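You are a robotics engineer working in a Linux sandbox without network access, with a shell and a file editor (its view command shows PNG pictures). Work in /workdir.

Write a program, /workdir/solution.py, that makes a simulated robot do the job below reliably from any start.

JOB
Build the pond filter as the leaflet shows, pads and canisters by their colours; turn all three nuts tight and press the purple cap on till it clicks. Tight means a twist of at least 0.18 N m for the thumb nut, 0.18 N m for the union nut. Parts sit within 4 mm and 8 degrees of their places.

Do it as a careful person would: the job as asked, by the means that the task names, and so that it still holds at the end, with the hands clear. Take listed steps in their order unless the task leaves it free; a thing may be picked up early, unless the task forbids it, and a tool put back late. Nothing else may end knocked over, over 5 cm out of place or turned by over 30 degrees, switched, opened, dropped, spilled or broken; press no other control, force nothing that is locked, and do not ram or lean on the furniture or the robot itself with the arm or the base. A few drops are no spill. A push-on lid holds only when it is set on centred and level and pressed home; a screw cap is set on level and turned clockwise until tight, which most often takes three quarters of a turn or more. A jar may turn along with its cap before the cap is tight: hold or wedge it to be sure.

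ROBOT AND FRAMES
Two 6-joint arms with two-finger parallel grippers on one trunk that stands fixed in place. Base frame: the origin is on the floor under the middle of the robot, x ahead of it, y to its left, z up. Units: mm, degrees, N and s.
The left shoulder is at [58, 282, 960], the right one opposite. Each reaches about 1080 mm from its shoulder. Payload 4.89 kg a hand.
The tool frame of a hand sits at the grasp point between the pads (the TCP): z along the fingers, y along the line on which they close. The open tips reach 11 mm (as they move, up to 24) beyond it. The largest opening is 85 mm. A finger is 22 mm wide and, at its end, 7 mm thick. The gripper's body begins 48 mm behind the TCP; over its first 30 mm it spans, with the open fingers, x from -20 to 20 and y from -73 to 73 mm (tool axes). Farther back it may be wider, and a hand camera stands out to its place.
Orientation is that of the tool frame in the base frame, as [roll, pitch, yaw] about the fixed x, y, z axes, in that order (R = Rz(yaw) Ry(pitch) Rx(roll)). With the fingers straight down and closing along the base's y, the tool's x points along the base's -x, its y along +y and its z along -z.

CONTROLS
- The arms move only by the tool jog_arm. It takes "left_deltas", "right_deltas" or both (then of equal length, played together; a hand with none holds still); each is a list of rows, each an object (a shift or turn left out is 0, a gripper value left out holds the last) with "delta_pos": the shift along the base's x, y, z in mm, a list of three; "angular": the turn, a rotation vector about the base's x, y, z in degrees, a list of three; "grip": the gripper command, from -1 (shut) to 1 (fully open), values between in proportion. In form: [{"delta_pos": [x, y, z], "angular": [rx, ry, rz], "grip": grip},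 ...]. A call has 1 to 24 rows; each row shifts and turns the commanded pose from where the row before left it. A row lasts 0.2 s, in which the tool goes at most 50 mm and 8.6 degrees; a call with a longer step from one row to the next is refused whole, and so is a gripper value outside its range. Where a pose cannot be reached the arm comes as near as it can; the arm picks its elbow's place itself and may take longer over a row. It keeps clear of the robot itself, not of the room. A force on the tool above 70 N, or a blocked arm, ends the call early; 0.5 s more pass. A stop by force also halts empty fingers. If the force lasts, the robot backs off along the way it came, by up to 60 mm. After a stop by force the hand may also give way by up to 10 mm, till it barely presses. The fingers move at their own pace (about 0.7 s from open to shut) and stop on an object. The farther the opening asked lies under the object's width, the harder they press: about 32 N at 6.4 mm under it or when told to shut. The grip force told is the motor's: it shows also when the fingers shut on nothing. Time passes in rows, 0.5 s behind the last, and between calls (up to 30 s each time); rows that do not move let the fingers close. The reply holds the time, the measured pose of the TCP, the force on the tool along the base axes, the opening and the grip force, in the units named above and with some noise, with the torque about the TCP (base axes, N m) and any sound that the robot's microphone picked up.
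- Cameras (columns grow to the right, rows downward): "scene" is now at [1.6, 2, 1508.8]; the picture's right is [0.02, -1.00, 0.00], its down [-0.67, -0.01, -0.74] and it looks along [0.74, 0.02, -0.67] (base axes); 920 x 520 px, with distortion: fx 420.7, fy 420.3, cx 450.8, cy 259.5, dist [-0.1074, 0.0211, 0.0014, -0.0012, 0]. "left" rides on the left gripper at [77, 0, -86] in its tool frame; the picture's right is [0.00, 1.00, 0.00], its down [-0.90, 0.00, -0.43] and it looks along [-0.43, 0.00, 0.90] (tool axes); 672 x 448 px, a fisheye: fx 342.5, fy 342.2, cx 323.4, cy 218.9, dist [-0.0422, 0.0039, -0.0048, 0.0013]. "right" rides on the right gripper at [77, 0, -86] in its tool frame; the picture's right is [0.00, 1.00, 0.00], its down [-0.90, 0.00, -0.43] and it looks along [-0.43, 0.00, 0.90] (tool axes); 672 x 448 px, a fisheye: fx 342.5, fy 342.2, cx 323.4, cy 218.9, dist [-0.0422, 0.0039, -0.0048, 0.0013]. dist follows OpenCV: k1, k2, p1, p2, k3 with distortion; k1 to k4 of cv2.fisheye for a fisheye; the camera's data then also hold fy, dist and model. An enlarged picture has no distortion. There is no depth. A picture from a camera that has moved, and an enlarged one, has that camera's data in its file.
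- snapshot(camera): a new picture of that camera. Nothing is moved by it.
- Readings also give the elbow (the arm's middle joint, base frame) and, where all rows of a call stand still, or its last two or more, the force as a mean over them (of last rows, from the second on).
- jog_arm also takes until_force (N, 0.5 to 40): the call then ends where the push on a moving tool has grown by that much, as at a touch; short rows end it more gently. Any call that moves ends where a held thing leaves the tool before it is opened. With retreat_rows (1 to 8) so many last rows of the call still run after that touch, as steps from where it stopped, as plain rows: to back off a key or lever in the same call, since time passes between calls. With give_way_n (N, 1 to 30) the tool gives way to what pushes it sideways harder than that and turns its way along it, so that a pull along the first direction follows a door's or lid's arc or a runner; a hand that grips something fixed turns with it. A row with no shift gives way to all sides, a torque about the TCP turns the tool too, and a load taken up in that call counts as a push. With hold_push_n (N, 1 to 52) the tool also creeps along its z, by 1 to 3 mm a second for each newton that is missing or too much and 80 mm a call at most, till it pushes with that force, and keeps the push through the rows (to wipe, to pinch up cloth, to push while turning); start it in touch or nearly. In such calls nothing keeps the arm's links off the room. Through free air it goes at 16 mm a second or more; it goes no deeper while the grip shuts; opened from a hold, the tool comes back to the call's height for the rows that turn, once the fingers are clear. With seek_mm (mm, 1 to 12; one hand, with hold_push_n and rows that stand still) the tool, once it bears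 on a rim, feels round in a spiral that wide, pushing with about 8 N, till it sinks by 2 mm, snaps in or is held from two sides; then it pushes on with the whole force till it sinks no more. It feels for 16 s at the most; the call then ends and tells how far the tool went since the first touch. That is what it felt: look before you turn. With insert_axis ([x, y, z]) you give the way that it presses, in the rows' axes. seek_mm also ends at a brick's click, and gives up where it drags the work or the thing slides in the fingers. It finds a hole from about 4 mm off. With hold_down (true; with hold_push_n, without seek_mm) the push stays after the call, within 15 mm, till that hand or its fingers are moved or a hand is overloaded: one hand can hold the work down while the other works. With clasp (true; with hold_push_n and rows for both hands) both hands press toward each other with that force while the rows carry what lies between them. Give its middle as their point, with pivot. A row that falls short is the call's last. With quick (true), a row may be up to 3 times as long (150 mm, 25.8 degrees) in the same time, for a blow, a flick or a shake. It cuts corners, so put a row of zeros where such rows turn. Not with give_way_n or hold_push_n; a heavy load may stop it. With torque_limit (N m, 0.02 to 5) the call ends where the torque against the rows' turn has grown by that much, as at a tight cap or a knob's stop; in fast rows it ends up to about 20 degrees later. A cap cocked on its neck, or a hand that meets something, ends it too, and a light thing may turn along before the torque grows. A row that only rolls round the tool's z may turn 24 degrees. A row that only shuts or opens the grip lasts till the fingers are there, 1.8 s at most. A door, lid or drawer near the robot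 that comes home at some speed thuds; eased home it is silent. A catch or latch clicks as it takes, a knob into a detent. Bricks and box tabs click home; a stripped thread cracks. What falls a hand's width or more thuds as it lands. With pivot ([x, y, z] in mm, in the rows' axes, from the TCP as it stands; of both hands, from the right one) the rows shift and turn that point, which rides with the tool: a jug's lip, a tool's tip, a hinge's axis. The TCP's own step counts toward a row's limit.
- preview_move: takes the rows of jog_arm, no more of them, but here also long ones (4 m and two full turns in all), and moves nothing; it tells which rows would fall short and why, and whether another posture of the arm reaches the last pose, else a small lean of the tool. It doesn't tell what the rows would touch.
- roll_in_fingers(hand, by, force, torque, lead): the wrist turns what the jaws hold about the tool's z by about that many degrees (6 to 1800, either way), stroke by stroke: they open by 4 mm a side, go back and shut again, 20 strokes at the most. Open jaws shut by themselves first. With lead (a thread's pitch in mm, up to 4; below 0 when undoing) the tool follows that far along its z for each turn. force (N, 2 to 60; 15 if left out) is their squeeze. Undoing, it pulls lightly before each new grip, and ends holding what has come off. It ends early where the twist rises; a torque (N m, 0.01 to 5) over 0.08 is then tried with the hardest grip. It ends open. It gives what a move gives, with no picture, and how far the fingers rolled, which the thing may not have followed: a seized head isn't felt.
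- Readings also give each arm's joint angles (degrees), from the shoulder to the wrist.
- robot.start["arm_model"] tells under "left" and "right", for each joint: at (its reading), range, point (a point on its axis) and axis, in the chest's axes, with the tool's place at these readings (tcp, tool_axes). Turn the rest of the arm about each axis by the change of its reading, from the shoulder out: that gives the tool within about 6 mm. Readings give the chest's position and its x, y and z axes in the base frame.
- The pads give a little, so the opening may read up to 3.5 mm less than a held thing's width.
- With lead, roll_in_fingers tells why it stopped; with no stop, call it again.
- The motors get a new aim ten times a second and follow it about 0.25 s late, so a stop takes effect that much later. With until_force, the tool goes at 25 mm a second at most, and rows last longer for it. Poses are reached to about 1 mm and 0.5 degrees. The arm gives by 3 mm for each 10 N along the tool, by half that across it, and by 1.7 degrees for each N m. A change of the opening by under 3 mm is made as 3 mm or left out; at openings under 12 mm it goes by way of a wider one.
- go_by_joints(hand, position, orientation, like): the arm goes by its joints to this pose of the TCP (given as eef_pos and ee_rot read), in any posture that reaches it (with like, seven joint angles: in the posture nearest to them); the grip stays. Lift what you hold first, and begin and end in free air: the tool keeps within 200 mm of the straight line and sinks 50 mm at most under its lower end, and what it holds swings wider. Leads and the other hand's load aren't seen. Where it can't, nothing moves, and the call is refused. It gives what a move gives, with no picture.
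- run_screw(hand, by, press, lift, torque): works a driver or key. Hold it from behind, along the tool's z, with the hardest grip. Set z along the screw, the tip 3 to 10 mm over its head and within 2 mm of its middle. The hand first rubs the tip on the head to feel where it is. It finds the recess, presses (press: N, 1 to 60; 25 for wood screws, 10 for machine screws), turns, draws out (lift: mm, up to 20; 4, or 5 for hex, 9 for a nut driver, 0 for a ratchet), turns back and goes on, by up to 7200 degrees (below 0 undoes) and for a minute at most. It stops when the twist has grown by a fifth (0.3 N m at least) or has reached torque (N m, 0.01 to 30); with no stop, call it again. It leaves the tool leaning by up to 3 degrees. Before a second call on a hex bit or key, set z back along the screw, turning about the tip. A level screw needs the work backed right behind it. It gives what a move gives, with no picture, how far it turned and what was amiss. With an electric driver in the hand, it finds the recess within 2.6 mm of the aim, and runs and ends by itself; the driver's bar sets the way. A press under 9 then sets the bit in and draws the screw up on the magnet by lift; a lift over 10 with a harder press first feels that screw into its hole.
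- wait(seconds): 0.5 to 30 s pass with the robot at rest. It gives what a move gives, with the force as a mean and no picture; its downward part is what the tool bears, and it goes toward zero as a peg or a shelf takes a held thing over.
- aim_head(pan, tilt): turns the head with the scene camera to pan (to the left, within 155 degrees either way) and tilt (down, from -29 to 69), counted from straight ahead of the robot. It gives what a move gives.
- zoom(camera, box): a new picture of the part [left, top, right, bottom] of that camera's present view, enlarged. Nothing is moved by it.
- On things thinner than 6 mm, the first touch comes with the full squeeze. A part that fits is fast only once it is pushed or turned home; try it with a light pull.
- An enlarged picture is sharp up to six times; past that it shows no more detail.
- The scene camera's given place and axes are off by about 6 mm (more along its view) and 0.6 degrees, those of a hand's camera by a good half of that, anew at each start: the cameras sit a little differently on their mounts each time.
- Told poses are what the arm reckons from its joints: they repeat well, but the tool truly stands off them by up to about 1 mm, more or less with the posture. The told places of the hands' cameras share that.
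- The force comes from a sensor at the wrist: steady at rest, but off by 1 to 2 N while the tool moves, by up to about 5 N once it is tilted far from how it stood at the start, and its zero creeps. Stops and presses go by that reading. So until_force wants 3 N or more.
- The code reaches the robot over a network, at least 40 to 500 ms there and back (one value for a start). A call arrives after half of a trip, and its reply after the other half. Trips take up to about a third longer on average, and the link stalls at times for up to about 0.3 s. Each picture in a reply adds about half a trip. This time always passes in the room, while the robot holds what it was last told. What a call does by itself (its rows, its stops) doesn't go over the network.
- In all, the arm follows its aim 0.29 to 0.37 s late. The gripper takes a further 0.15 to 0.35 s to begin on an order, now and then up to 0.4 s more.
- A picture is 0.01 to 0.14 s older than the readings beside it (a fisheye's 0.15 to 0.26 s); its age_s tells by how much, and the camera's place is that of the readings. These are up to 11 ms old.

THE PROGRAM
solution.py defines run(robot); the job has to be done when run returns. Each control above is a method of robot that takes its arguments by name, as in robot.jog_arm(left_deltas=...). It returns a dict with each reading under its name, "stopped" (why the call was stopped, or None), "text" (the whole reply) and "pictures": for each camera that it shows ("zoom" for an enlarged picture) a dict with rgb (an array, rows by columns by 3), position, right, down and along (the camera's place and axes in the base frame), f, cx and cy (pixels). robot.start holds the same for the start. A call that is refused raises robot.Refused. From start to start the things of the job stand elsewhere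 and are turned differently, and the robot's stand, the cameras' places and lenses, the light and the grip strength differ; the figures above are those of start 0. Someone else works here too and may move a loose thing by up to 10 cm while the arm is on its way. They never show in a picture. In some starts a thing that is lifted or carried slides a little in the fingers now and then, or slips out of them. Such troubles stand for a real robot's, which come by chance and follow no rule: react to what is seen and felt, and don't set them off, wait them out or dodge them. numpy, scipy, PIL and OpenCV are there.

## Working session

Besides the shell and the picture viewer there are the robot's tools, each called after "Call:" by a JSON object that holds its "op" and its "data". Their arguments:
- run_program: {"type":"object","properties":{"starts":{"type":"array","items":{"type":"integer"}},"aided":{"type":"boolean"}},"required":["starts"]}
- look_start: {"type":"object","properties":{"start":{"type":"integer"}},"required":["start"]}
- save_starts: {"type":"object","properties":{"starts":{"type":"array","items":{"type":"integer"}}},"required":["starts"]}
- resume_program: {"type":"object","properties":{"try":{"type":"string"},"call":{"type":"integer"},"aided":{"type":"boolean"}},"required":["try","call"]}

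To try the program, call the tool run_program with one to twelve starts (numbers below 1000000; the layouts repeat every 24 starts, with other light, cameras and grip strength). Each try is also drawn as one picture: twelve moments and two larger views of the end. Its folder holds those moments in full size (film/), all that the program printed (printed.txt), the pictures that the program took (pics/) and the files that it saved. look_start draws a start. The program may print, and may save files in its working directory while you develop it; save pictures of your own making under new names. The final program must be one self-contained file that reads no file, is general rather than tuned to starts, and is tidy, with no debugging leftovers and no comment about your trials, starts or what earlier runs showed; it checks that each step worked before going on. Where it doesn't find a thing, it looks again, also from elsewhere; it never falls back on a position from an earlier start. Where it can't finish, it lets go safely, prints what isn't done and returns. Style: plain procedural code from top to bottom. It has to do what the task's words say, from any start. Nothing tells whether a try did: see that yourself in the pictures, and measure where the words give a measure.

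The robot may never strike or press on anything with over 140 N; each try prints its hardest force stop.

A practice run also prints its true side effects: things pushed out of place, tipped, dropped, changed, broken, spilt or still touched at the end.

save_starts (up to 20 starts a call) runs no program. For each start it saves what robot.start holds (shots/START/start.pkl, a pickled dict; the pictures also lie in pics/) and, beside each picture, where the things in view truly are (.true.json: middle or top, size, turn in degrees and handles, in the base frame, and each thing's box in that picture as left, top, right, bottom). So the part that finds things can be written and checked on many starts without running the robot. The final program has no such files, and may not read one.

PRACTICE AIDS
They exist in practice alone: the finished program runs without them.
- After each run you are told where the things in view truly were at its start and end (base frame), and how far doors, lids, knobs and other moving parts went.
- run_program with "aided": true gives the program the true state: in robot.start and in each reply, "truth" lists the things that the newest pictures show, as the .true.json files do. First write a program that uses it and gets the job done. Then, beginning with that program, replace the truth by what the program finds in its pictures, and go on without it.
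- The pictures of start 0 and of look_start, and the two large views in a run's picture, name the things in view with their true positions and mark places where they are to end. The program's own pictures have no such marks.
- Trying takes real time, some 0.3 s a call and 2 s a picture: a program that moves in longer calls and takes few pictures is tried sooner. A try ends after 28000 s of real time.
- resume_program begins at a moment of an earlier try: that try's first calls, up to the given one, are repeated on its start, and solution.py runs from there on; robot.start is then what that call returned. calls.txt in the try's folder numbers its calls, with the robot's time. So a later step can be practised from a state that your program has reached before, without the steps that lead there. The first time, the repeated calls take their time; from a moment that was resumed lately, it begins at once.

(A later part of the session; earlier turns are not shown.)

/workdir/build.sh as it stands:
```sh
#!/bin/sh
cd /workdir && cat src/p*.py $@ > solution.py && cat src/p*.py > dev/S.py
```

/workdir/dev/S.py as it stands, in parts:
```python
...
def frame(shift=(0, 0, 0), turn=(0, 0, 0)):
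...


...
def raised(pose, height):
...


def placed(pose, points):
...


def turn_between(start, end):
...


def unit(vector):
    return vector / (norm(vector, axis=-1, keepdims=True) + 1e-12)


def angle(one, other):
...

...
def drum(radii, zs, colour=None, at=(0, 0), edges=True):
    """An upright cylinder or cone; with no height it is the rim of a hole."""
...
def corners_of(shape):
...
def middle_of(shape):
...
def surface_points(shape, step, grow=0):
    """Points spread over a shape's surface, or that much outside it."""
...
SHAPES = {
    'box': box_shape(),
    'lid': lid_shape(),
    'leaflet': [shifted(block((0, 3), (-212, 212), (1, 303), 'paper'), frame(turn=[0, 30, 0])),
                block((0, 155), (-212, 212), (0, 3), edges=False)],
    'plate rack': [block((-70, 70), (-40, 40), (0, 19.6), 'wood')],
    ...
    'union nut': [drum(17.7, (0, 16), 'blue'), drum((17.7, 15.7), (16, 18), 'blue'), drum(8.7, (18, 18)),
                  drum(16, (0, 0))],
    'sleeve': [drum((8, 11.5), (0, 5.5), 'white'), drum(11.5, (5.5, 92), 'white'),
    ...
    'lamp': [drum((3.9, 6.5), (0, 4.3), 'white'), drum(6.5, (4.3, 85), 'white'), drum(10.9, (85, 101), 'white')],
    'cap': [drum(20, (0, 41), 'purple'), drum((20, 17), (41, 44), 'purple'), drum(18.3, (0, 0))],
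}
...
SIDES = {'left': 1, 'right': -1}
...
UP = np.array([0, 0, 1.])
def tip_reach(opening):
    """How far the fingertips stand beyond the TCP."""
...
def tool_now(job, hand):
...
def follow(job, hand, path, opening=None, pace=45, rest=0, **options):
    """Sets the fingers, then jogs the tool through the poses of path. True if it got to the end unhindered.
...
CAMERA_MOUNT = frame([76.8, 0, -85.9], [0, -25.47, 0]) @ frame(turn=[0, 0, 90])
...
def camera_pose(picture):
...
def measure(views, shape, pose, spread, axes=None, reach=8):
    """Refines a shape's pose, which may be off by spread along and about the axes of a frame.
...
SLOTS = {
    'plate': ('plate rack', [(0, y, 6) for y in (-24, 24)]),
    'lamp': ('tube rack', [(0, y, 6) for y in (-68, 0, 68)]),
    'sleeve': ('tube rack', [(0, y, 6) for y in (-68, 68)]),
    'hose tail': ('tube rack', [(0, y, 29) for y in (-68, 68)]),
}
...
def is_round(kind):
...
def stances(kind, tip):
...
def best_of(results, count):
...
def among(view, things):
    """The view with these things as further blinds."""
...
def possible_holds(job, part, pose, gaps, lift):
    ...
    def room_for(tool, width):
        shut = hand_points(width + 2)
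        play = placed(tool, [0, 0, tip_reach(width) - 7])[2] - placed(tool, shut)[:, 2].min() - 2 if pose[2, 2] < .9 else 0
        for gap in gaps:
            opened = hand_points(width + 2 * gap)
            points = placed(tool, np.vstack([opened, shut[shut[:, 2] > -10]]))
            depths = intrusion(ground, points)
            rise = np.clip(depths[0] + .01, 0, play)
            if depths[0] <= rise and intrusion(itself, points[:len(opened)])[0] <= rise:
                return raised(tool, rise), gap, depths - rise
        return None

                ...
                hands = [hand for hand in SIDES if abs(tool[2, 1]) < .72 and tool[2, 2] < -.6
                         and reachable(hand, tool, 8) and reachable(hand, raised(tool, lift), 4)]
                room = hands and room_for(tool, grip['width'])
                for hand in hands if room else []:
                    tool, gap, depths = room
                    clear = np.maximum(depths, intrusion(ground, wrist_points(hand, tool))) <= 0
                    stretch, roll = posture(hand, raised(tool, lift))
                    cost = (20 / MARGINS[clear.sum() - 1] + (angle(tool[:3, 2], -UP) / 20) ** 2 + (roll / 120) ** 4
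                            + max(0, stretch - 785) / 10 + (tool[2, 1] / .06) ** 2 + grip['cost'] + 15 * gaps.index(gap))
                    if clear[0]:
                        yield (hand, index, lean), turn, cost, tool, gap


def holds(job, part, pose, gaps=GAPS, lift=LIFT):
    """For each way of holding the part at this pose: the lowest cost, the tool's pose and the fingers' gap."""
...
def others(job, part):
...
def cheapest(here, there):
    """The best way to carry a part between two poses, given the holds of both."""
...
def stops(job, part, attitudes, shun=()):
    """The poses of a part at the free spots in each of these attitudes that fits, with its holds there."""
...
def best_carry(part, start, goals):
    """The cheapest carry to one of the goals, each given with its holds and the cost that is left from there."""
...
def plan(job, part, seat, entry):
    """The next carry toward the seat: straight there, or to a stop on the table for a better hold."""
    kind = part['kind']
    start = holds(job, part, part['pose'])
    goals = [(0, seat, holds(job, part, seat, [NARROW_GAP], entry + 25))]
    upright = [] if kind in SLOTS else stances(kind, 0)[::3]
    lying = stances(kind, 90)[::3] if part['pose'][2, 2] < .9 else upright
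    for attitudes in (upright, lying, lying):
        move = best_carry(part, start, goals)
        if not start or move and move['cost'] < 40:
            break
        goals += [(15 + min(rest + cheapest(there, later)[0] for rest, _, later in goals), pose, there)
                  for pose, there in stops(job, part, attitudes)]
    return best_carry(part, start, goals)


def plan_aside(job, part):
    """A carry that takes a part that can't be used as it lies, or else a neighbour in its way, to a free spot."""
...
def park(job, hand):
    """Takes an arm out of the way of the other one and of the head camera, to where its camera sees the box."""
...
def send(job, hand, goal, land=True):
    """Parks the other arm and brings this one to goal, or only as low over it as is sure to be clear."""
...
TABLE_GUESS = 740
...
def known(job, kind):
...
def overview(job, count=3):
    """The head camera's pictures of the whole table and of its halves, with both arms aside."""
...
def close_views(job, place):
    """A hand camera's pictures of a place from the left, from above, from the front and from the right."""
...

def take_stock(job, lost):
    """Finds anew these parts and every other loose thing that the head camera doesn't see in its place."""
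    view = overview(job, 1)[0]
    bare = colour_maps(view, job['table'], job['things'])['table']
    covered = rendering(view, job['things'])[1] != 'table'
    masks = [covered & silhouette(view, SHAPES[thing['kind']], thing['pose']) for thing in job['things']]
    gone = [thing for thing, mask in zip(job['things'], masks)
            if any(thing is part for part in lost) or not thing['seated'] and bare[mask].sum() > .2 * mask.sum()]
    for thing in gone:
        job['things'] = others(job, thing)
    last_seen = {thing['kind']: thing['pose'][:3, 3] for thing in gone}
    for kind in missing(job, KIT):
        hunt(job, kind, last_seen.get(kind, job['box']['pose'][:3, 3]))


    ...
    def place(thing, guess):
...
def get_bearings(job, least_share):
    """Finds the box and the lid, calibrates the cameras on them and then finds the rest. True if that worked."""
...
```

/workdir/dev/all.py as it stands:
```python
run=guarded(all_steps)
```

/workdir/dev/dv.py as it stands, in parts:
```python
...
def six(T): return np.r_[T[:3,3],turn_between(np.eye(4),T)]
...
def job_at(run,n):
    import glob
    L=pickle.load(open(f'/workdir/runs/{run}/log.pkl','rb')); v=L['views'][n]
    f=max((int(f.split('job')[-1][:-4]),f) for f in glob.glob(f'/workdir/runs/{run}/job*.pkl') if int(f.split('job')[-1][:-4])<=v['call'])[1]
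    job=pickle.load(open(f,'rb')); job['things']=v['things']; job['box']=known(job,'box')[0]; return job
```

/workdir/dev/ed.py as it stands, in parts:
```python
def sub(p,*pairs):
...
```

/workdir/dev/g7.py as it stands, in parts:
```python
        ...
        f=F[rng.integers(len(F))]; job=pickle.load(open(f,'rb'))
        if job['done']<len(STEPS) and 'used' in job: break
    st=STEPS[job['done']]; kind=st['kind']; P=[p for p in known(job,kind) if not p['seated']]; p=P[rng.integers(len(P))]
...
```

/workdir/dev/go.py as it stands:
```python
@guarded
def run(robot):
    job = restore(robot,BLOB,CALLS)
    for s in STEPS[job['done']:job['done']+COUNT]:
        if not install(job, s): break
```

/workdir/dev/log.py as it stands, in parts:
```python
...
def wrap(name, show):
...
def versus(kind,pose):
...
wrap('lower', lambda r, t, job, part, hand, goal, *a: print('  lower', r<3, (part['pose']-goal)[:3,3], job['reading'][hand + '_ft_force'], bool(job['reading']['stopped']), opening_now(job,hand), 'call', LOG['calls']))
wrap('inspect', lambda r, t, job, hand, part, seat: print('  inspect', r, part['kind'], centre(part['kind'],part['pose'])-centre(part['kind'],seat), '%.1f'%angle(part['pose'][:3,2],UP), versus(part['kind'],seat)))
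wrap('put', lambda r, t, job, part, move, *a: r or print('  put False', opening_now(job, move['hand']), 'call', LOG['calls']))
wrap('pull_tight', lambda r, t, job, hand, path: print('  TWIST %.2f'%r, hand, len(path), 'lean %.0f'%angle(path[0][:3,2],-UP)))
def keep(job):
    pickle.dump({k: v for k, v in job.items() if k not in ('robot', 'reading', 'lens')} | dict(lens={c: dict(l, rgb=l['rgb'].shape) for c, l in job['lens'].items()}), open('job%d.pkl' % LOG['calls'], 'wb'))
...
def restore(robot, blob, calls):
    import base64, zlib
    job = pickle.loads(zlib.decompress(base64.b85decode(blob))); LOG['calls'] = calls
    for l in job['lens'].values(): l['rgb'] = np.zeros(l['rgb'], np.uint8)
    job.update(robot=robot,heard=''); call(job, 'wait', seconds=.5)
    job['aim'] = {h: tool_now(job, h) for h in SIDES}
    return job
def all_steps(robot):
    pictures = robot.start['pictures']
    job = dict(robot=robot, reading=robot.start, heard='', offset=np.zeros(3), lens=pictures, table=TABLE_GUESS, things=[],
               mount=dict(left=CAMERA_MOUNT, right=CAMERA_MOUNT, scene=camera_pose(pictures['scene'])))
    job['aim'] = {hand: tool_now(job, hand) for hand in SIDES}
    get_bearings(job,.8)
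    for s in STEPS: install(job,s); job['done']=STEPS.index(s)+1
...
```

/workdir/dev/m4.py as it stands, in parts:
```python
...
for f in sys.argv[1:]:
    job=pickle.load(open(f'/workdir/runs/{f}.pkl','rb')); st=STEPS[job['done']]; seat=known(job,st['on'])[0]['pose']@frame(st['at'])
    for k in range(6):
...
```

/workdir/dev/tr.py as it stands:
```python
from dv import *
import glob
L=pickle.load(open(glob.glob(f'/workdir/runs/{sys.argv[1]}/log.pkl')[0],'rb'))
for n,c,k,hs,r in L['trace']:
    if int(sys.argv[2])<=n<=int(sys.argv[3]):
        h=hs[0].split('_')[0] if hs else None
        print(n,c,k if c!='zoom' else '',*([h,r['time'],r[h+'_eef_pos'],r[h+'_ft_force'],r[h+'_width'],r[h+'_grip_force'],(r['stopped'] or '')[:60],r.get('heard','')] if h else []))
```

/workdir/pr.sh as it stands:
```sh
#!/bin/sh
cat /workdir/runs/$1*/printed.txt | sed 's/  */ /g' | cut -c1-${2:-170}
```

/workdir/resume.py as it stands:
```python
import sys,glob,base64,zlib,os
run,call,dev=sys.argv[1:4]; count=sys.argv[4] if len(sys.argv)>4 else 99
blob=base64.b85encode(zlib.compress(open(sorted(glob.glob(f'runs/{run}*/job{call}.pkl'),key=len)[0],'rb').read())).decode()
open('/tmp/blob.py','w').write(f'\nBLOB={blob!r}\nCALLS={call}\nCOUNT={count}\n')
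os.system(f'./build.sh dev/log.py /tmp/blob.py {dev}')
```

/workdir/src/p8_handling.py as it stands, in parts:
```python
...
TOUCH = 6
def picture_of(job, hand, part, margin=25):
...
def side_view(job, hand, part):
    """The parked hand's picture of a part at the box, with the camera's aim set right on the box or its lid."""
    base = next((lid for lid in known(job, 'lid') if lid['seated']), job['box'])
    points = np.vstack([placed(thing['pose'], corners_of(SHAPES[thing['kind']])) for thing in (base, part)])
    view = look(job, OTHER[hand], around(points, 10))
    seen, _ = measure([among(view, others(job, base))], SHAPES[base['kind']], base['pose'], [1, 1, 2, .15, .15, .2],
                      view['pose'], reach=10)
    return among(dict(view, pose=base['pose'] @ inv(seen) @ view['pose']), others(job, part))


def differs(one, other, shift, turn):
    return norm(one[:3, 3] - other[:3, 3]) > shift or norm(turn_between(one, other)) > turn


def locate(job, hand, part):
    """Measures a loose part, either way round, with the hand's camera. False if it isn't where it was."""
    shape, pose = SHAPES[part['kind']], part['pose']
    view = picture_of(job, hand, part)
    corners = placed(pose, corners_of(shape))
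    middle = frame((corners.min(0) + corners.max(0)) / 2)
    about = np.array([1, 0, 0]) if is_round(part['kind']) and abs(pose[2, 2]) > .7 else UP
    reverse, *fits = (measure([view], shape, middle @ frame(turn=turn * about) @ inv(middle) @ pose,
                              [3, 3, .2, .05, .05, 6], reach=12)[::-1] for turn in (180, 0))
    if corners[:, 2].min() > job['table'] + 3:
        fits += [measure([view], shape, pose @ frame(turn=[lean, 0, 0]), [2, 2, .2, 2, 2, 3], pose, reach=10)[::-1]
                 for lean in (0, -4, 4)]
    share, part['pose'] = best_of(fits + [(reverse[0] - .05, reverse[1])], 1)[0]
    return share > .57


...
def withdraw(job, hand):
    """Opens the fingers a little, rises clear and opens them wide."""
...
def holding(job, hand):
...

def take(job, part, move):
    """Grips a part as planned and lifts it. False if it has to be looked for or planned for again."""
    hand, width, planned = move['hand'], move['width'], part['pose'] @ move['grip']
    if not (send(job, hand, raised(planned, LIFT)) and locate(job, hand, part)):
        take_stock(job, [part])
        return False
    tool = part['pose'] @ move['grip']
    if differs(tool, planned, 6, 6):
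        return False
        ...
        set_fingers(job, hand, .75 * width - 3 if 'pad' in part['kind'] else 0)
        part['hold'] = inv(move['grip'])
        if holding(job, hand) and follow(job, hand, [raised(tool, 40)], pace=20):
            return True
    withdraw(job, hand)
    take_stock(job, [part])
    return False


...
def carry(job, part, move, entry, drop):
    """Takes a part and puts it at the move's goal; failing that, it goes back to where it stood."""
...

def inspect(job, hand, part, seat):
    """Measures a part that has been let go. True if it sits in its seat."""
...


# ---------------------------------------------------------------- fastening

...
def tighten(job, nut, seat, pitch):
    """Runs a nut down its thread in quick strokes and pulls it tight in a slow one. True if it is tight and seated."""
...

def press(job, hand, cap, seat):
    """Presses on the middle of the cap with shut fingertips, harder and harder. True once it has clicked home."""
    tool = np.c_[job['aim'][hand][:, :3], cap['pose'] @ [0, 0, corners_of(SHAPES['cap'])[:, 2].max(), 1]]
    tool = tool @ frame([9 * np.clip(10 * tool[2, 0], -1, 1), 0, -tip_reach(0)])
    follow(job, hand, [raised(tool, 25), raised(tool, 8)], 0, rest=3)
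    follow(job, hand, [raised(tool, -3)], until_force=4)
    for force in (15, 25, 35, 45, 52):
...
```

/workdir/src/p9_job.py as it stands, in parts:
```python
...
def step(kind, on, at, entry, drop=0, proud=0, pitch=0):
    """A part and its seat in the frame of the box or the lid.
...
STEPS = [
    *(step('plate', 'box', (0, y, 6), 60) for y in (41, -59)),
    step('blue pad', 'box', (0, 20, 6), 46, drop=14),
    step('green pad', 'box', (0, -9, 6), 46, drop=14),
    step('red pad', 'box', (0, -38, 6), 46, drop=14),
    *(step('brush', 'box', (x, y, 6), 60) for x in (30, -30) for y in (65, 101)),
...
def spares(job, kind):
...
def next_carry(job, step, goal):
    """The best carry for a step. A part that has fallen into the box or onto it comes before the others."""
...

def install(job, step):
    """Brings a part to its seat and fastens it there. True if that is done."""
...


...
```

```bash
cd /workdir/dev && python - <<'E'
from ed import sub
sub('p1','drum(16, (0, 0))','drum(13.4, (0, 0))','drum(18.3, (0, 0))','drum(17.5, (0, 0))')
sub('p6','''        play = placed(tool, [0, 0, tip_reach(width) - 7])[2] - placed(tool, shut)[:, 2].min() - 2 if pose[2, 2] < .9 else 0
''','''        play = (pose[2, 2] < .9) * max(0, abs(tool[2, :3]) @ [9, 0, 7] - (5 if is_round(kind) else 2))
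''','''+ grip['cost'] + 15 * gaps.index(gap))
''','''+ grip['cost'] + 15 * gaps.index(gap)
                            + 20 * job['misgrips'].count((kind, hand, index)))
''','''    upright = [] if kind in SLOTS else stances(kind, 0)[::3]
    lying = stances(kind, 90)[::3] if part['pose'][2, 2] < .9 else upright
    for attitudes in (upright, lying, lying):
        move = best_carry(part, start, goals)
        if not start or move and move['cost'] < 40:
            break
        goals += [(15 + min(rest + cheapest(there, later)[0] for rest, _, later in goals), pose, there)
                  for pose, there in stops(job, part, attitudes)]
''','''    upright = [] if kind in SLOTS else stances(kind, 0)[::3]
    lying = stances(kind, 90)[::3] if part['pose'][2, 2] < .9 else []
    halts = []
    for attitudes in (upright, lying, []):
        move = best_carry(part, start, goals)
        if not start or move and move['cost'] < 45:
            break
        halts += stops(job, part, attitudes)
        goals += [(15 + min(rest + cheapest(there, later)[0] for rest, _, later in goals), pose, there)
                  for pose, there in halts]
''')
sub('p7','''def take_stock(job, lost):
    """Finds anew these parts and every other loose thing that the head camera doesn't see in its place."""
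    view = overview(job, 1)[0]
''','''def top_of_filter(job):
    return next((lid for lid in known(job, 'lid') if lid['seated']), job['box'])


def check_filter(job, *guesses):
    """Measures the filter from close by, in its old place and at the guesses, and moves what sits in it along."""
    top = top_of_filter(job)
    views = close_views(job, job['box']['pose'][:3, 3] + 70 * UP)
    _, pose = best_of([measure(views, SHAPES[top['kind']], guess, [3, 3, .01, .01, .01, 1], reach=12)[::-1]
                       for guess in (top['pose'], *guesses)], 1)[0]
    if differs(pose, top['pose'], 1, .4):
        shift = pose @ inv(top['pose'])
        for thing in job['things']:
            if thing['seated']:
                thing['pose'] = shift @ thing['pose']


def take_stock(job, lost):
    """Finds anew these parts and every other thing that the head camera doesn't see in its place."""
    view, top = overview(job, 1)[0], top_of_filter(job)
    guess, _ = measure([view], SHAPES[top['kind']], top['pose'], [25, 25, .01, .01, .01, 5], reach=90)
    if differs(guess, top['pose'], 2, 1):
        check_filter(job, guess)
''')
sub('p1','''def unit(vector):''','''def differs(one, other, shift, turn):
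    return norm(one[:3, 3] - other[:3, 3]) > shift or norm(turn_between(one, other)) > turn


def unit(vector):''')
s=open('/workdir/src/p8_handling.py').read()
sub('p8','''def differs(one, other, shift, turn):
    return norm(one[:3, 3] - other[:3, 3]) > shift or norm(turn_between(one, other)) > turn


''','',"base = next((lid for lid in known(job, 'lid') if lid['seated']), job['box'])","base = top_of_filter(job)",
"    return share > .57\n","    return share > (.57 if differs(part['pose'], pose, 1.2, 3) else .35)\n",
'''def take(job, part, move):''','''def way_out(job, part):
    """The shift along the table that takes a part out from under a tab of the box."""
    x, y, z = placed(inv(job['box']['pose']) @ part['pose'], surface_points(SHAPES[part['kind']], 3)).T
    nearest = abs(y[(abs(x) < 19) & (abs(y) > 122) & (z < 55)]).min(initial=160)
    return frame(job['box']['pose'][:3, 1] * np.sign(y.mean()) * (160 - nearest))


def take(job, part, move):''','''        part['hold'] = inv(move['grip'])
        if holding(job, hand) and follow(job, hand, [raised(tool, 40)], pace=20):
            return True
''','''        part['hold'], part['pose'] = inv(move['grip']), way_out(job, part) @ part['pose']
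        clear = part['pose'] @ move['grip']
        if (holding(job, hand) and (not differs(tool, clear, 1, 1) or follow(job, hand, [raised(clear, 2)], until_force=TOUCH))
                and follow(job, hand, [raised(clear, 40)], pace=20)):
            return True
    job['misgrips'].append((part['kind'], *move['way'][:2]))
''',s[s.index('def inspect'):s.index('# ---------------------------------------------------------------- fastening')],'''def sits(part, seat, proud=0):
    """Whether a part is upright in its seat, or at most that much proud of it."""
    middle = middle_of(SHAPES[part['kind']])
    off = placed(part['pose'], middle) - placed(seat, middle)
    turn = 0 if is_round(part['kind']) else angle(part['pose'][:3, 0], seat[:3, 0])
    return (norm(off - np.clip(off[2], 0, proud) * UP) < 3 and angle(part['pose'][:3, 2], UP) < 6
            and (turn < 6 or turn > 174 and part['kind'] != 'lid'))


def remeasure(part, views, seat):
    fits = [measure(views, SHAPES[part['kind']], pose, spread, reach=reach) for pose, spread, reach in (
        (np.c_[part['pose'][:, :3], seat[:, 3]], [.7, .7, .7, .7, .7, 1], 4), (part['pose'], [2, 2, 3, 3, 3, 2], 12))]
    part['pose'], share = fits[1] if fits[1][1] > fits[0][1] + .08 else fits[0]
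    return share > .3


def inspect(job, hand, part, seat, proud=0):
    """Measures a part that has been let go, in doubt also from other sides. True if it sits in its seat."""
    rest = raised(seat, proud)
    if remeasure(part, [picture_of(job, hand, part)], rest) and sits(part, seat, proud):
        return True
    views = [among(view, others(job, part)) for view in close_views(job, placed(seat, middle_of(SHAPES[part['kind']])))]
    return remeasure(part, views, rest) and sits(part, seat, proud)


''','''def press(job, hand, cap, seat):
    """Presses on the middle of the cap with shut fingertips, harder and harder. True once it has clicked home."""
    tool = np.c_[job['aim'][hand][:, :3], cap['pose'] @ [0, 0, corners_of(SHAPES['cap'])[:, 2].max(), 1]]
    tool = tool @ frame([9 * np.clip(10 * tool[2, 0], -1, 1), 0, -tip_reach(0)])
    follow(job, hand, [raised(tool, 25), raised(tool, 8)], 0, rest=3)
''','''def press(job, cap, seat):
    """Presses on the middle of the cap with shut fingertips, harder and harder. True once it has clicked home."""
    (hand, _, _), (_, tool, _) = min(holds(job, cap, seat, lift=70).items(), key=lambda entry: entry[1][0])
    tool = np.c_[tool[:, :3], cap['pose'] @ [0, 0, corners_of(SHAPES['cap'])[:, 2].max(), 1]]
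    tool = tool @ frame([9 * np.clip(10 * tool[2, 0], -1, 1), 0, -tip_reach(0)])
    send(job, hand, raised(tool, 25))
    follow(job, hand, [raised(tool, 8)], 0, rest=3)
''')
s=open('/workdir/src/p9_job.py').read()
sub('p9',s[s.index('def install'):],'''def seat_of(job, step):
    return known(job, step['on'])[0]['pose'] @ frame(step['at'])


def bring(job, step):
    """Brings a part to its seat, in as many carries as it takes. Gives the part, or None."""
    looked = False
    for _ in range(14):
        seat = seat_of(job, step)
        for part in spares(job, step['kind']):
            if sits(part, seat, step['proud']):
                return part
        move, parts = next_carry(job, step, raised(seat, step['proud'] + step['drop']))
        if not move and not looked:
            take_stock(job, parts)
            looked = True
            continue
        move, looked = move or parts and plan_aside(job, parts[0]), False
        if not move:
            break
        if carry(job, move['part'], move, step['entry'], step['drop']) and move['final']:
            if inspect(job, move['hand'], move['part'], seat, step['proud']):
                return move['part']
            take_stock(job, [move['part']])
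    return None


def install(job, step):
    """Brings a part to its seat and fastens it there. True if that is done."""
    job['heard'] = ''
    for _ in range(3):
        part, seat = bring(job, step), seat_of(job, step)
        if not part:
            break
        if tighten(job, part, seat, step['pitch']) if step['pitch'] else not step['proud'] or press(job, part, seat):
            part['seated'] = True
            if step['pitch']:
                check_filter(job)
            return True
        take_stock(job, [part])
    return False


def let_go(job):
    """Sets down whatever a hand still holds, right where it is, and takes both arms aside."""
    for hand in SIDES:
        tool = job['aim'][hand] = tool_now(job, hand)
        if holding(job, hand):
            follow(job, hand, [raised(tool, job['table'] + 26 - tool[2, 3])], until_force=TOUCH)
            withdraw(job, hand)
    for hand in SIDES:
        park(job, hand)


def new_job(robot):
    pictures = robot.start['pictures']
    job = dict(robot=robot, reading=robot.start, lens=pictures, heard='', things=[], misgrips=[], table=TABLE_GUESS,
               offset=np.zeros(3), mount=dict(left=CAMERA_MOUNT, right=CAMERA_MOUNT, scene=camera_pose(pictures['scene'])))
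    job['aim'] = {hand: tool_now(job, hand) for hand in SIDES}
    return job


def run(robot):
    job, remaining = new_job(robot), list(STEPS)
    try:
        if any(get_bearings(job, least_share) for least_share in (.82, .78, .7)):
            while remaining and install(job, remaining[0]):
                remaining.pop(0)
    except robot.Refused as refusal:
        print('The robot refused a move:', refusal)
    let_go(job)
    print('Not done: ' + ', '.join(step['kind'] for step in remaining) if remaining else 'The pond filter is built.')
''')
s=open('/workdir/dev/log.py').read()
sub('dev/log.py',s[s.index("    pictures = robot.start['pictures']"):s.index("    get_bearings(job,.8)")],"    job=new_job(robot)\n",
"job.update(robot=robot,heard='')","job.update(robot=robot,heard='',misgrips=[])",
"wrap('inspect', lambda r, t, job, hand, part, seat:","wrap('inspect', lambda r, t, job, hand, part, seat, *a:",
"def keep(job):",'''_cf=check_filter
def check_filter(job,*g):
    top=top_of_filter(job); p=top['pose']; _cf(job,*g); print('  FILTER' if g or p is not top['pose'] else '   m filter',len(g),six(inv(p)@top['pose']),versus('lid',top['pose']))
def keep(job):''')
sub('dev/dv.py',"job['things']=v['things'];","job['things']=v['things']; job['misgrips']=[];")
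sub('dev/m4.py',"; st=STEPS","; job['misgrips']=[]; st=STEPS")
sub('dev/g7.py'," and 'used' in job: break",": job['misgrips']=[]; break")
E
cd .. && ./build.sh && cd dev && OPENBLAS_NUM_THREADS=1 python m4.py 026_start14/job514 026_start14/job30; ls ../runs/026_start15/*.pkl ../runs/026_start16/*.pkl | tr '\n' ' ' | sed 's|../runs/||g'
```

```text
026_start14/job514 hose tail [918. -73. 753. -87. -42.   4.] 0 aside None 1.4s
026_start15/job115.pkl 026_start15/job1320.pkl 026_start15/job1339.pkl 026_start15/job1380.pkl 026_start15/job1403.pkl 026_start15/job153.pkl 026_start15/job208.pkl 026_start15/job225.pkl 026_start15/job241.pkl 026_start15/job280.pkl 026_start15/job30.pkl 026_start15/job320.pkl 026_start15/job338.pkl 026_start15/job354.pkl 026_start15/job370.pkl 026_start15/job423.pkl 026_start15/job46.pkl 026_start15/job518.pkl 026_start15/job559.pkl 026_start15/job62.pkl 026_start15/log.pkl 026_start16/job1695.pkl 026_start16/job186.pkl 026_start16/job233.pkl 026_start16/job272.pkl 026_start16/job288.pkl 026_start16/job30.pkl 026_start16/job305.pkl 026_start16/job352.pkl 026_start16/job369.pkl 026_start16/job409.pkl 026_start16/job462.pkl 026_start16/job564.pkl 026_start16/job581.pkl 026_start16/job665.pkl 026_start16/job761.pkl 026_start16/job861.pkl 026_start16/job87.pkl 026_start16/job900.pkl 026_start16/job940.pkl 026_start16/job956.pkl 026_start16/log.pkl Traceback (most recent call last):
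  File "/workdir/dev/m4.py", line 3, in <module>
    job=pickle.load(open(f'/workdir/runs/{f}.pkl','rb')); job['misgrips']=[]; st=STEPS[job['done']]; seat=known(job,st['on'])[0]['pose']@frame(st['at'])
                    ~~~~^^^^^^^^^^^^^^^^^^^^^^^^^^^^^^^
FileNotFoundError: [Errno 2] No such file or directory: '/workdir/runs/026_start14/job30.pkl'
```

```bash
cd /workdir && (cd dev; python tr.py 026_start15 570 574) && python resume.py 026_start15 559 dev/go.py 4
```

```text
570 jog_arm {} left 1472.0 [888.2, 83.9, 944.0] [-0.2, -0.7, 0.0] 45.2 0.1  thud
571 jog_arm {} left 1473.8 [888.1, 83.9, 944.0] [0.3, -0.6, -0.1] 0.0 17.6  
572 jog_arm {} left 1475.9 [888.3, 83.8, 1004.3] [0.2, -0.5, -0.6] 8.0 0.1  
573 jog_arm {} left 1478.9 [888.2, 83.8, 1004.6] [0.1, -0.5, -0.7] 85.2 0.1  
574 jog_arm {} left 1483.3 [559.7, 530.1, 1169.8] [2.2, -0.2, -0.5] 85.2 0.0  
```

Call:
{"op": "resume_program", "data": {"try": "026_start15", "call": 573, "aided": true}}

```text
start 15: the program ran to its end; ended at 1788 s after 133 calls; force stops 0; side effects: none; picture: runs/027_start15/film.png
truly, at the start (base frame, mm): filter brush middle [658.0, 273.0, 781.0], turned 39.0 degrees; filter brush middle [918.0, 541.0, 781.0], turned -171.0 degrees; filter brush middle [671.0, 393.0, 781.0], turned -135.0 degrees; filter brush middle [953.0, 207.0, 781.0], turned -96.0 degrees; slotted plate middle [867.0, 360.0, 787.0], turned -96.0 degrees; slotted plate middle [862.0, 312.0, 787.0], turned -96.0 degrees; coarse foam pad middle [758.0, 247.0, 781.0], turned -91.0 degrees; medium foam pad middle [843.0, 191.0, 781.0], turned -96.0 degrees; fine foam pad middle [739.0, 341.0, 781.0], turned 168.0 degrees; zeolite canister middle [674.0, -226.0, 781.0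], turned -101.0 degrees; carbon canister middle [766.0, -296.0, 781.0], turned -167.0 degrees; filter lid middle [696.0, 51.0, 769.0], turned -89.0 degrees; quartz sleeve middle [822.0, -225.0, 792.0], turned 29.0 degrees; ultraviolet lamp middle [872.0, -294.0, 796.0], turned -83.0 degrees; hose tail middle [880.0, -361.0, 794.0], turned -83.0 degrees; thumb nut middle [681.0, -325.0, 753.0], turned -108.0 degrees
truly, at the end (base frame, mm): filter brush middle [860.0, 101.0, 787.0], turned 62.0 degrees; filter brush middle [919.0, 101.0, 787.0], turned 99.0 degrees; filter brush middle [860.0, 65.0, 787.0], turned 140.0 degrees; filter brush middle [920.0, 65.0, 787.0], turned -81.0 degrees; slotted plate middle [890.0, -60.0, 787.0], turned -90.0 degrees; slotted plate middle [890.0, 41.0, 787.0], turned -90.0 degrees; coarse foam pad middle [890.0, 20.0, 787.0], turned -90.0 degrees; medium foam pad middle [891.0, -8.0, 787.0], turned -90.0 degrees; fine foam pad middle [890.0, -38.0, 787.0], turned 90.0 degrees; zeolite canister middle [852.0, -92.0, 787.0], turned -86.0 degrees; carbon canister middle [928.0, -92.0, 787.0], turned -152.0 degrees; filter lid middle [891.0, -1.0, 835.0], turned -90.0 degrees; quartz sleeve middle [891.0, -92.0, 809.0], turned 25.0 degrees; ultraviolet lamp middle [891.0, -92.0, 826.0], turned -64.0 degrees; hose tail middle [891.0, 83.0, 865.0], turned 124.0 degrees; thumb nut middle [890.0, -141.0, 834.0], turned -149.0 degrees
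```

```bash
cd /workdir && ./pr.sh 027 130 | grep -v 'm side' | head -50; ./build.sh dev/log.py
```

```text
 plan union nut [ 686. -156. 740.] ('7.3', ('left', 0, -10), True, [890.0, 83.0, 846.0]) 0.9s
 m 0 union nut [ 0. 0. 0. -0. 0. 0.] 0.00 
 m 0 union nut [ 0. 0. 0. -0. -0. -0.] 0.00 
 SCOUR 3 union nut [805. 40.] 0.94 [808. 25. 749.] t179 6s
 take False union nut ('left', 0, -10) 85.2 0.0 call 573
 plan union nut [808. 25. 758.] ('47.2', ('left', 0, 135), np.False_, [700.0, 271.0, 758.0]) 17.1s
 m 7 union nut [ 1.2 -0.2 0.2 -0. -0. 0. ] 0.69 
 m 7 union nut [-0.4 0.1 0. -0. 0. -1.8] 0.88 
 take True union nut ('left', 0, 135) 35.2 22.1 call 580
 m 8 union nut [ 1.1 -0.2 0.2 0.1 1. -0.1] 0.92 
 m 8 union nut [ 1.3 -0.2 0.3 0.1 1.1 -0.1] 0.92 
 lower True [0.4 0.2 0.8] [-1.1, -0.2, 2.2] True 35.2 call 587
 plan union nut [700. 271. 759.] ('15.0', ('left', 0, -45), True, [890.0, 83.0, 846.0]) 0.7s
 m 10 union nut [ 1.1 -1.6 0.1 0. -0. 0. ] 0.62 
 m 10 union nut [ 1.1 0.2 0. 0. -0. 0. ] 0.79 
 take True union nut ('left', 0, -45) 35.6 21.7 call 597
 m 11 union nut [ 0.3 0. 0.3 -0.1 -0.2 0.1] 0.91 
 m 11 union nut [-1.3 -0. 1. -0.2 7.3 0.2] 0.65 
 lower True [-0.1 -0.1 0.7] [1.4, 0.3, 0.5] True 35.6 call 604
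 m 13 union nut [-0.1 -0.2 1. -0.3 -0. -0. ] 0.91 
 m 13 union nut [-0.4 -0.1 0.6 -0.3 0.1 -0. ] 0.91 
 inspect True union nut [-0.2 -0.2 5. ] 0.2 
 TWIST 0.43 left 22 lean 0
 m 14 union nut [-0.1 -0.2 0.3 0.2 0.1 0. ] 0.86 
 m 14 union nut [-0.2 0.1 0.5 0.4 0.2 0. ] 0.86 
 inspect True union nut [-0.1 -0.2 0.3] 0.2 
 m 15 lid [ 0.2 -0.4 0. -0. 0. 0.1] 0.74 TRUE[-0. -0.2 0.2] y-90 t0
 m filter 0 [ 0. 0. 0. -0. -0. -0.] TRUE[ 0.2 -0.7 0.2] y-90 t0
== union nut (0, 83, 36.3) True call 635 t=1684
 plan sleeve [ 822. -225. 740.] ('12.3', ('right', 0, -10), True, [891.0, -92.0, 759.0]) 0.8s
 m 19 sleeve [-1.7 -0.2 -0. 0. 0. 0. ] 0.39 TRUE[ 1.5 0.5 -0. ] y29 t0
 m 19 sleeve [-0.2 -0.2 0. 0. -0. -0. ] 0.94 TRUE[ 0. 0.5 -0.1] y29 t0
 take True sleeve ('right', 0, -10) 30.8 21.9 call 642
 m 20 sleeve [ 0.8 0. 0.6 -0.1 -0.3 0. ] 0.87 TRUE[0.2 0. 0.6] y25 t0
 m 20 sleeve [ 0.8 0. 0.7 -0.1 -0.4 0. ] 0.87 TRUE[0.2 0. 0.6] y25 t0
 lower True [-0.9 -0.3 -0.4] [0.4, -0.3, -0.4] False 30.8 call 648
 m 22 sleeve [-0.2 -0.1 0.2 0. -0.3 -0. ] 0.89 TRUE[-0.4 0.3 -0.2] y25 t0
 m 22 sleeve [ 0.4 0.2 1. 0.1 -0.2 -0. ] 0.89 TRUE[-0.1 0.3 -0.6] y25 t0
 inspect True sleeve [ 0.1 -0. 0.2] 0.2 TRUE[-0.2 0.2 -0. ] y25 t0
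== sleeve (0, -92, -48.6) True call 651 t=1713
 plan lamp [ 871. -293. 746.] ('12.3', ('right', 0, -10), True, [891.0, -92.0, 776.0]) 0.7s
 m 23 lamp [-1.9 0. -0. -0. -0. 0. ] 0.41 TRUE[ 3.1 -0.5 -0.5] y-87 t0
 m 23 lamp [ 0.7 -0.3 -0. 0. -0. -0. ] 0.98 TRUE[ 0.5 -0.2 -0.6] y-87 t0
 m 23 lamp [ 0.8 -0.4 0. -0. -0.1 -0. ] 0.98 TRUE[ 0.5 -0.2 -0.6] y-87 t0
 m 23 lamp [ 1. -0.5 0. 3.9 -0.2 0. ] 0.98 TRUE[ 0.3 -0.1 -0.6] y-87 t0
 m 23 lamp [ 0.5 -0.3 0. -3.9 0.1 0. ] 0.98 TRUE[ 0.6 -0.2 -0.6] y-87 t0
 take True lamp ('right', 0, -10) 21.6 22.2 call 658
 m 24 lamp [ 0.4 -0. 0.7 -0.4 -0.2 0.1] 0.84 TRUE[0.1 0.4 0.2] y-64 t0
 m 24 lamp [ 0.4 -0. 0.8 -0.4 -0.2 0.1] 0.84 TRUE[0.1 0.5 0.3] y-64 t0
 lower True [-0.2 0.4 -0.6] [0.0, -1.1, 4.2] False 21.6 call 664
```

Call:
{"op": "run_program", "data": {"starts": [9,10,11,18,19,24], "aided": true}}

```text
start 9: the program ran to its end; ended at 1185 s after 503 calls; force stops 0; side effects: none; picture: runs/028_start9/film.png
truly, at the start (base frame, mm): filter brush middle [746.0, 297.0, 781.0], turned -89.0 degrees; filter brush middle [841.0, 623.0, 781.0], turned 178.0 degrees; filter brush middle [682.0, 394.0, 781.0], turned 82.0 degrees; filter brush middle [949.0, 415.0, 781.0], turned 142.0 degrees; slotted plate middle [832.0, 525.0, 787.0], turned -98.0 degrees; slotted plate middle [826.0, 478.0, 787.0], turned -98.0 degrees; coarse foam pad middle [824.0, 366.0, 781.0], turned -90.0 degrees; medium foam pad middle [878.0, 306.0, 781.0], turned -86.0 degrees; fine foam pad middle [802.0, 424.0, 781.0], turned -93.0 degrees; zeolite canister middle [713.0, -140.0, 781.0], turned -46.0 degrees; carbon canister middle [759.0, -281.0, 781.0], turned 9.0 degrees; filter lid middle [696.0, 84.0, 769.0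], turned 90.0 degrees; quartz sleeve middle [863.0, -214.0, 792.0], turned -152.0 degrees; ultraviolet lamp middle [954.0, -177.0, 796.0], turned -103.0 degrees; hose tail middle [939.0, -243.0, 794.0], turned -103.0 degrees; thumb nut middle [800.0, -137.0, 753.0], turned -63.0 degrees
truly, at the end (base frame, mm): filter brush middle [920.0, 165.0, 787.0], turned -44.0 degrees; filter brush middle [860.0, 166.0, 787.0], turned 73.0 degrees; filter brush middle [919.0, 201.0, 787.0], turned 128.0 degrees; filter brush middle [860.0, 201.0, 787.0], turned 37.0 degrees; slotted plate middle [890.0, 41.0, 787.0], turned -90.0 degrees; slotted plate middle [890.0, 142.0, 787.0], turned -90.0 degrees; coarse foam pad middle [893.0, 122.0, 787.0], turned -93.0 degrees; medium foam pad middle [890.0, 92.0, 787.0], turned -90.0 degrees; fine foam pad middle [890.0, 63.0, 787.0], turned -90.0 degrees; zeolite canister middle [852.0, 8.0, 787.0], turned -31.0 degrees; carbon canister middle [928.0, 9.0, 787.0], turned 43.0 degrees; filter lid middle [890.0, 100.0, 835.0], turned -90.0 degrees; quartz sleeve middle [891.0, 8.0, 809.0], turned -122.0 degrees; ultraviolet lamp middle [892.0, 8.0, 826.0], turned -75.0 degrees; hose tail middle [890.0, 183.0, 865.0], turned -150.0 degrees; thumb nut middle [890.0, 241.0, 834.0], turned 83.0 degrees

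start 10: the program ran to its end; ended at 1350 s after 528 calls; force stops 0; side effects: none; picture: runs/028_start10/film.png
truly, at the start (base frame, mm): filter brush middle [993.0, 298.0, 781.0], turned -6.0 degrees; filter brush middle [792.0, 687.0, 781.0], turned -178.0 degrees; filter brush middle [693.0, 541.0, 781.0], turned 42.0 degrees; filter brush middle [981.0, 391.0, 781.0], turned 155.0 degrees; slotted plate middle [855.0, 600.0, 787.0], turned -74.0 degrees; slotted plate middle [868.0, 553.0, 787.0], turned -74.0 degrees; coarse foam pad middle [829.0, 409.0, 781.0], turned -84.0 degrees; medium foam pad middle [802.0, 349.0, 781.0], turned -90.0 degrees; fine foam pad middle [799.0, 482.0, 781.0], turned -83.0 degrees; zeolite canister middle [690.0, -52.0, 781.0], turned 138.0 degrees; carbon canister middle [784.0, -159.0, 781.0], turned -63.0 degrees; filter lid middle [701.0, 153.0, 769.0], turned -89.0 degrees; quartz sleeve middle [716.0, -211.0, 792.0], turned -143.0 degrees; ultraviolet lamp middle [881.0, -142.0, 796.0], turned -99.0 degrees; hose tail middle [871.0, -209.0, 794.0], turned -99.0 degrees; thumb nut middle [778.0, -63.0, 753.0], turned 157.0 degrees
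truly, at the end (base frame, mm): filter brush middle [860.0, 251.0, 787.0], turned 59.0 degrees; filter brush middle [920.0, 215.0, 787.0], turned 62.0 degrees; filter brush middle [920.0, 250.0, 787.0], turned -78.0 degrees; filter brush middle [860.0, 215.0, 787.0], turned 80.0 degrees; slotted plate middle [890.0, 91.0, 787.0], turned -90.0 degrees; slotted plate middle [891.0, 191.0, 787.0], turned -90.0 degrees; coarse foam pad middle [890.0, 170.0, 787.0], turned -90.0 degrees; medium foam pad middle [891.0, 141.0, 787.0], turned -90.0 degrees; fine foam pad middle [890.0, 111.0, 787.0], turned 89.0 degrees; zeolite canister middle [852.0, 58.0, 787.0], turned 154.0 degrees; carbon canister middle [927.0, 58.0, 787.0], turned -49.0 degrees; filter lid middle [890.0, 149.0, 835.0], turned -90.0 degrees; quartz sleeve middle [890.0, 57.0, 809.0], turned -113.0 degrees; ultraviolet lamp middle [889.0, 57.0, 826.0], turned -61.0 degrees; hose tail middle [890.0, 232.0, 865.0], turned -74.0 degrees; thumb nut middle [890.0, 291.0, 834.0], turned 176.0 degrees

start 11: the program ran to its end; ended at 619 s after 264 calls; force stops 0; side effects: none; picture: runs/028_start11/film.png
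truly, at the start (base frame, mm): filter brush middle [814.0, 519.0, 781.0], turned -44.0 degrees; filter brush middle [822.0, 432.0, 781.0], turned -119.0 degrees; filter brush middle [696.0, 501.0, 781.0], turned -63.0 degrees; filter brush middle [669.0, 441.0, 781.0], turned -77.0 degrees; slotted plate middle [942.0, 525.0, 787.0], turned -91.0 degrees; slotted plate middle [941.0, 477.0, 787.0], turned -91.0 degrees; coarse foam pad middle [854.0, 366.0, 781.0], turned -80.0 degrees; medium foam pad middle [935.0, 293.0, 781.0], turned 99.0 degrees; fine foam pad middle [705.0, 333.0, 781.0], turned -121.0 degrees; zeolite canister middle [756.0, -96.0, 781.0], turned -160.0 degrees; carbon canister middle [653.0, -152.0, 781.0], turned 163.0 degrees; filter lid middle [700.0, 114.0, 769.0], turned -93.0 degrees; quartz sleeve middle [967.0, -95.0, 792.0], turned 173.0 degrees; ultraviolet lamp middle [865.0, -187.0, 796.0], turned -85.0 degrees; hose tail middle [871.0, -255.0, 794.0], turned -85.0 degrees; thumb nut middle [675.0, -338.0, 753.0], turned -3.0 degrees
truly, at the end (base frame, mm): filter brush middle [920.0, 165.0, 787.0], turned -150.0 degrees; filter brush middle [860.0, 165.0, 787.0], turned -179.0 degrees; filter brush middle [920.0, 200.0, 787.0], turned -18.0 degrees; filter brush middle [892.0, 245.0, 756.0], turned -85.0 degrees; slotted plate middle [890.0, 41.0, 787.0], turned -90.0 degrees; slotted plate middle [890.0, 140.0, 787.0], turned -90.0 degrees; coarse foam pad middle [889.0, 120.0, 787.0], turned -90.0 degrees; medium foam pad middle [891.0, 91.0, 787.0], turned 90.0 degrees; fine foam pad middle [890.0, 62.0, 787.0], turned -90.0 degrees; zeolite canister middle [756.0, -96.0, 781.0], turned -160.0 degrees; carbon canister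 middle [653.0, -152.0, 781.0], turned 163.0 degrees; filter lid middle [700.0, 114.0, 769.0], turned -93.0 degrees; quartz sleeve middle [967.0, -95.0, 792.0], turned 173.0 degrees; ultraviolet lamp middle [865.0, -187.0, 796.0], turned -85.0 degrees; hose tail middle [871.0, -255.0, 794.0], turned -85.0 degrees; thumb nut middle [675.0, -338.0, 753.0], turned -3.0 degrees

start 18: the program ran to its end; ended at 1258 s after 497 calls; force stops 0; side effects: none; picture: runs/028_start18/film.png
truly, at the start (base frame, mm): filter brush middle [636.0, 465.0, 781.0], turned -27.0 degrees; filter brush middle [709.0, 444.0, 781.0], turned -171.0 degrees; filter brush middle [790.0, 614.0, 781.0], turned -170.0 degrees; filter brush middle [675.0, 604.0, 781.0], turned 78.0 degrees; slotted plate middle [980.0, 565.0, 787.0], turned -94.0 degrees; slotted plate middle [977.0, 518.0, 787.0], turned -94.0 degrees; coarse foam pad middle [981.0, 394.0, 781.0], turned 109.0 degrees; medium foam pad middle [811.0, 391.0, 781.0], turned -90.0 degrees; fine foam pad middle [901.0, 457.0, 781.0], turned -91.0 degrees; zeolite canister middle [703.0, -40.0, 781.0], turned 64.0 degrees; carbon canister middle [774.0, -37.0, 781.0], turned -149.0 degrees; filter lid middle [705.0, 169.0, 769.0], turned -90.0 degrees; quartz sleeve middle [772.0, -217.0, 792.0], turned 27.0 degrees; ultraviolet lamp middle [895.0, -165.0, 796.0], turned -90.0 degrees; hose tail middle [895.0, -233.0, 794.0], turned -90.0 degrees; thumb nut middle [948.0, -335.0, 753.0], turned 15.0 degrees
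truly, at the end (base frame, mm): filter brush middle [859.0, 216.0, 787.0], turned -117.0 degrees; filter brush middle [919.0, 216.0, 787.0], turned 83.0 degrees; filter brush middle [859.0, 251.0, 787.0], turned 71.0 degrees; filter brush middle [919.0, 252.0, 787.0], turned -43.0 degrees; slotted plate middle [889.0, 91.0, 787.0], turned -90.0 degrees; slotted plate middle [889.0, 192.0, 787.0], turned -90.0 degrees; coarse foam pad middle [889.0, 171.0, 787.0], turned 90.0 degrees; medium foam pad middle [890.0, 142.0, 787.0], turned -90.0 degrees; fine foam pad middle [889.0, 113.0, 787.0], turned -90.0 degrees; zeolite canister middle [850.0, 59.0, 787.0], turned 79.0 degrees; carbon canister middle [926.0, 58.0, 787.0], turned -149.0 degrees; filter lid middle [890.0, 150.0, 835.0], turned -90.0 degrees; quartz sleeve middle [890.0, 58.0, 809.0], turned 74.0 degrees; ultraviolet lamp middle [890.0, 58.0, 826.0], turned -60.0 degrees; hose tail middle [890.0, 233.0, 865.0], turned -66.0 degrees; thumb nut middle [889.0, 10.0, 834.0], turned -104.0 degrees

start 19: the program ran to its end; ended at 1316 s after 502 calls; force stops 0; side effects: none; picture: runs/028_start19/film.png
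truly, at the start (base frame, mm): filter brush middle [703.0, 336.0, 781.0], turned -71.0 degrees; filter brush middle [743.0, 487.0, 781.0], turned -137.0 degrees; filter brush middle [655.0, 509.0, 781.0], turned -109.0 degrees; filter brush middle [629.0, 343.0, 781.0], turned -33.0 degrees; slotted plate middle [974.0, 447.0, 787.0], turned -112.0 degrees; slotted plate middle [957.0, 402.0, 787.0], turned -112.0 degrees; coarse foam pad middle [845.0, 275.0, 781.0], turned -93.0 degrees; medium foam pad middle [888.0, 210.0, 781.0], turned 98.0 degrees; fine foam pad middle [1049.0, 262.0, 781.0], turned 99.0 degrees; zeolite canister middle [714.0, -253.0, 781.0], turned -71.0 degrees; carbon canister middle [650.0, -418.0, 781.0], turned 138.0 degrees; filter lid middle [727.0, 72.0, 769.0], turned -88.0 degrees; quartz sleeve middle [665.0, -138.0, 792.0], turned 170.0 degrees; ultraviolet lamp middle [919.0, -298.0, 796.0], turned -96.0 degrees; hose tail middle [912.0, -366.0, 794.0], turned -96.0 degrees; thumb nut middle [973.0, -441.0, 753.0], turned -163.0 degrees
truly, at the end (base frame, mm): filter brush middle [920.0, 101.0, 787.0], turned -145.0 degrees; filter brush middle [919.0, 66.0, 787.0], turned -137.0 degrees; filter brush middle [860.0, 101.0, 787.0], turned 146.0 degrees; filter brush middle [860.0, 65.0, 787.0], turned -108.0 degrees; slotted plate middle [890.0, -59.0, 787.0], turned -90.0 degrees; slotted plate middle [890.0, 42.0, 787.0], turned -90.0 degrees; coarse foam pad middle [893.0, 17.0, 787.0], turned 93.0 degrees; medium foam pad middle [890.0, -9.0, 787.0], turned 91.0 degrees; fine foam pad middle [891.0, -37.0, 787.0], turned 90.0 degrees; zeolite canister middle [852.0, -93.0, 787.0], turned -59.0 degrees; carbon canister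 middle [928.0, -92.0, 787.0], turned 168.0 degrees; filter lid middle [890.0, 0.0, 835.0], turned -90.0 degrees; quartz sleeve middle [891.0, -91.0, 809.0], turned 173.0 degrees; ultraviolet lamp middle [892.0, -91.0, 826.0], turned -83.0 degrees; hose tail middle [890.0, 83.0, 865.0], turned -90.0 degrees; thumb nut middle [890.0, 141.0, 834.0], turned -161.0 degrees

start 24: the program ran to its end; ended at 1150 s after 485 calls; force stops 0; side effects: none; picture: runs/028_start24/film.png
truly, at the start (base frame, mm): filter brush middle [690.0, 200.0, 781.0], turned 145.0 degrees; filter brush middle [724.0, 411.0, 781.0], turned -7.0 degrees; filter brush middle [667.0, 332.0, 781.0], turned -127.0 degrees; filter brush middle [723.0, 510.0, 781.0], turned 141.0 degrees; slotted plate middle [992.0, 363.0, 787.0], turned -116.0 degrees; slotted plate middle [970.0, 320.0, 787.0], turned -116.0 degrees; coarse foam pad middle [747.0, 240.0, 781.0], turned 6.0 degrees; medium foam pad middle [867.0, 191.0, 781.0], turned -93.0 degrees; fine foam pad middle [803.0, 292.0, 781.0], turned 0.0 degrees; zeolite canister middle [697.0, -240.0, 781.0], turned 154.0 degrees; carbon canister middle [718.0, -406.0, 781.0], turned 136.0 degrees; filter lid middle [715.0, 0.0, 769.0], turned -90.0 degrees; quartz sleeve middle [785.0, -217.0, 792.0], turned -72.0 degrees; ultraviolet lamp middle [945.0, -314.0, 796.0], turned -71.0 degrees; hose tail middle [967.0, -379.0, 794.0], turned -71.0 degrees; thumb nut middle [713.0, -344.0, 753.0], turned 177.0 degrees
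truly, at the end (base frame, mm): filter brush middle [860.0, 102.0, 787.0], turned 70.0 degrees; filter brush middle [921.0, 102.0, 787.0], turned -93.0 degrees; filter brush middle [860.0, 66.0, 787.0], turned 157.0 degrees; filter brush middle [920.0, 65.0, 787.0], turned 141.0 degrees; slotted plate middle [891.0, -58.0, 787.0], turned -90.0 degrees; slotted plate middle [891.0, 42.0, 787.0], turned -90.0 degrees; coarse foam pad middle [890.0, 21.0, 787.0], turned 90.0 degrees; medium foam pad middle [891.0, -8.0, 787.0], turned -90.0 degrees; fine foam pad middle [891.0, -37.0, 787.0], turned -90.0 degrees; zeolite canister middle [853.0, -91.0, 787.0], turned 168.0 degrees; carbon canister middle [928.0, -91.0, 787.0], turned 165.0 degrees; filter lid middle [890.0, 0.0, 835.0], turned -90.0 degrees; quartz sleeve middle [891.0, -92.0, 809.0], turned -58.0 degrees; ultraviolet lamp middle [891.0, -92.0, 826.0], turned -60.0 degrees; hose tail middle [889.0, 83.0, 865.0], turned 13.0 degrees; thumb nut middle [890.0, -140.0, 834.0], turned -157.0 degrees
```

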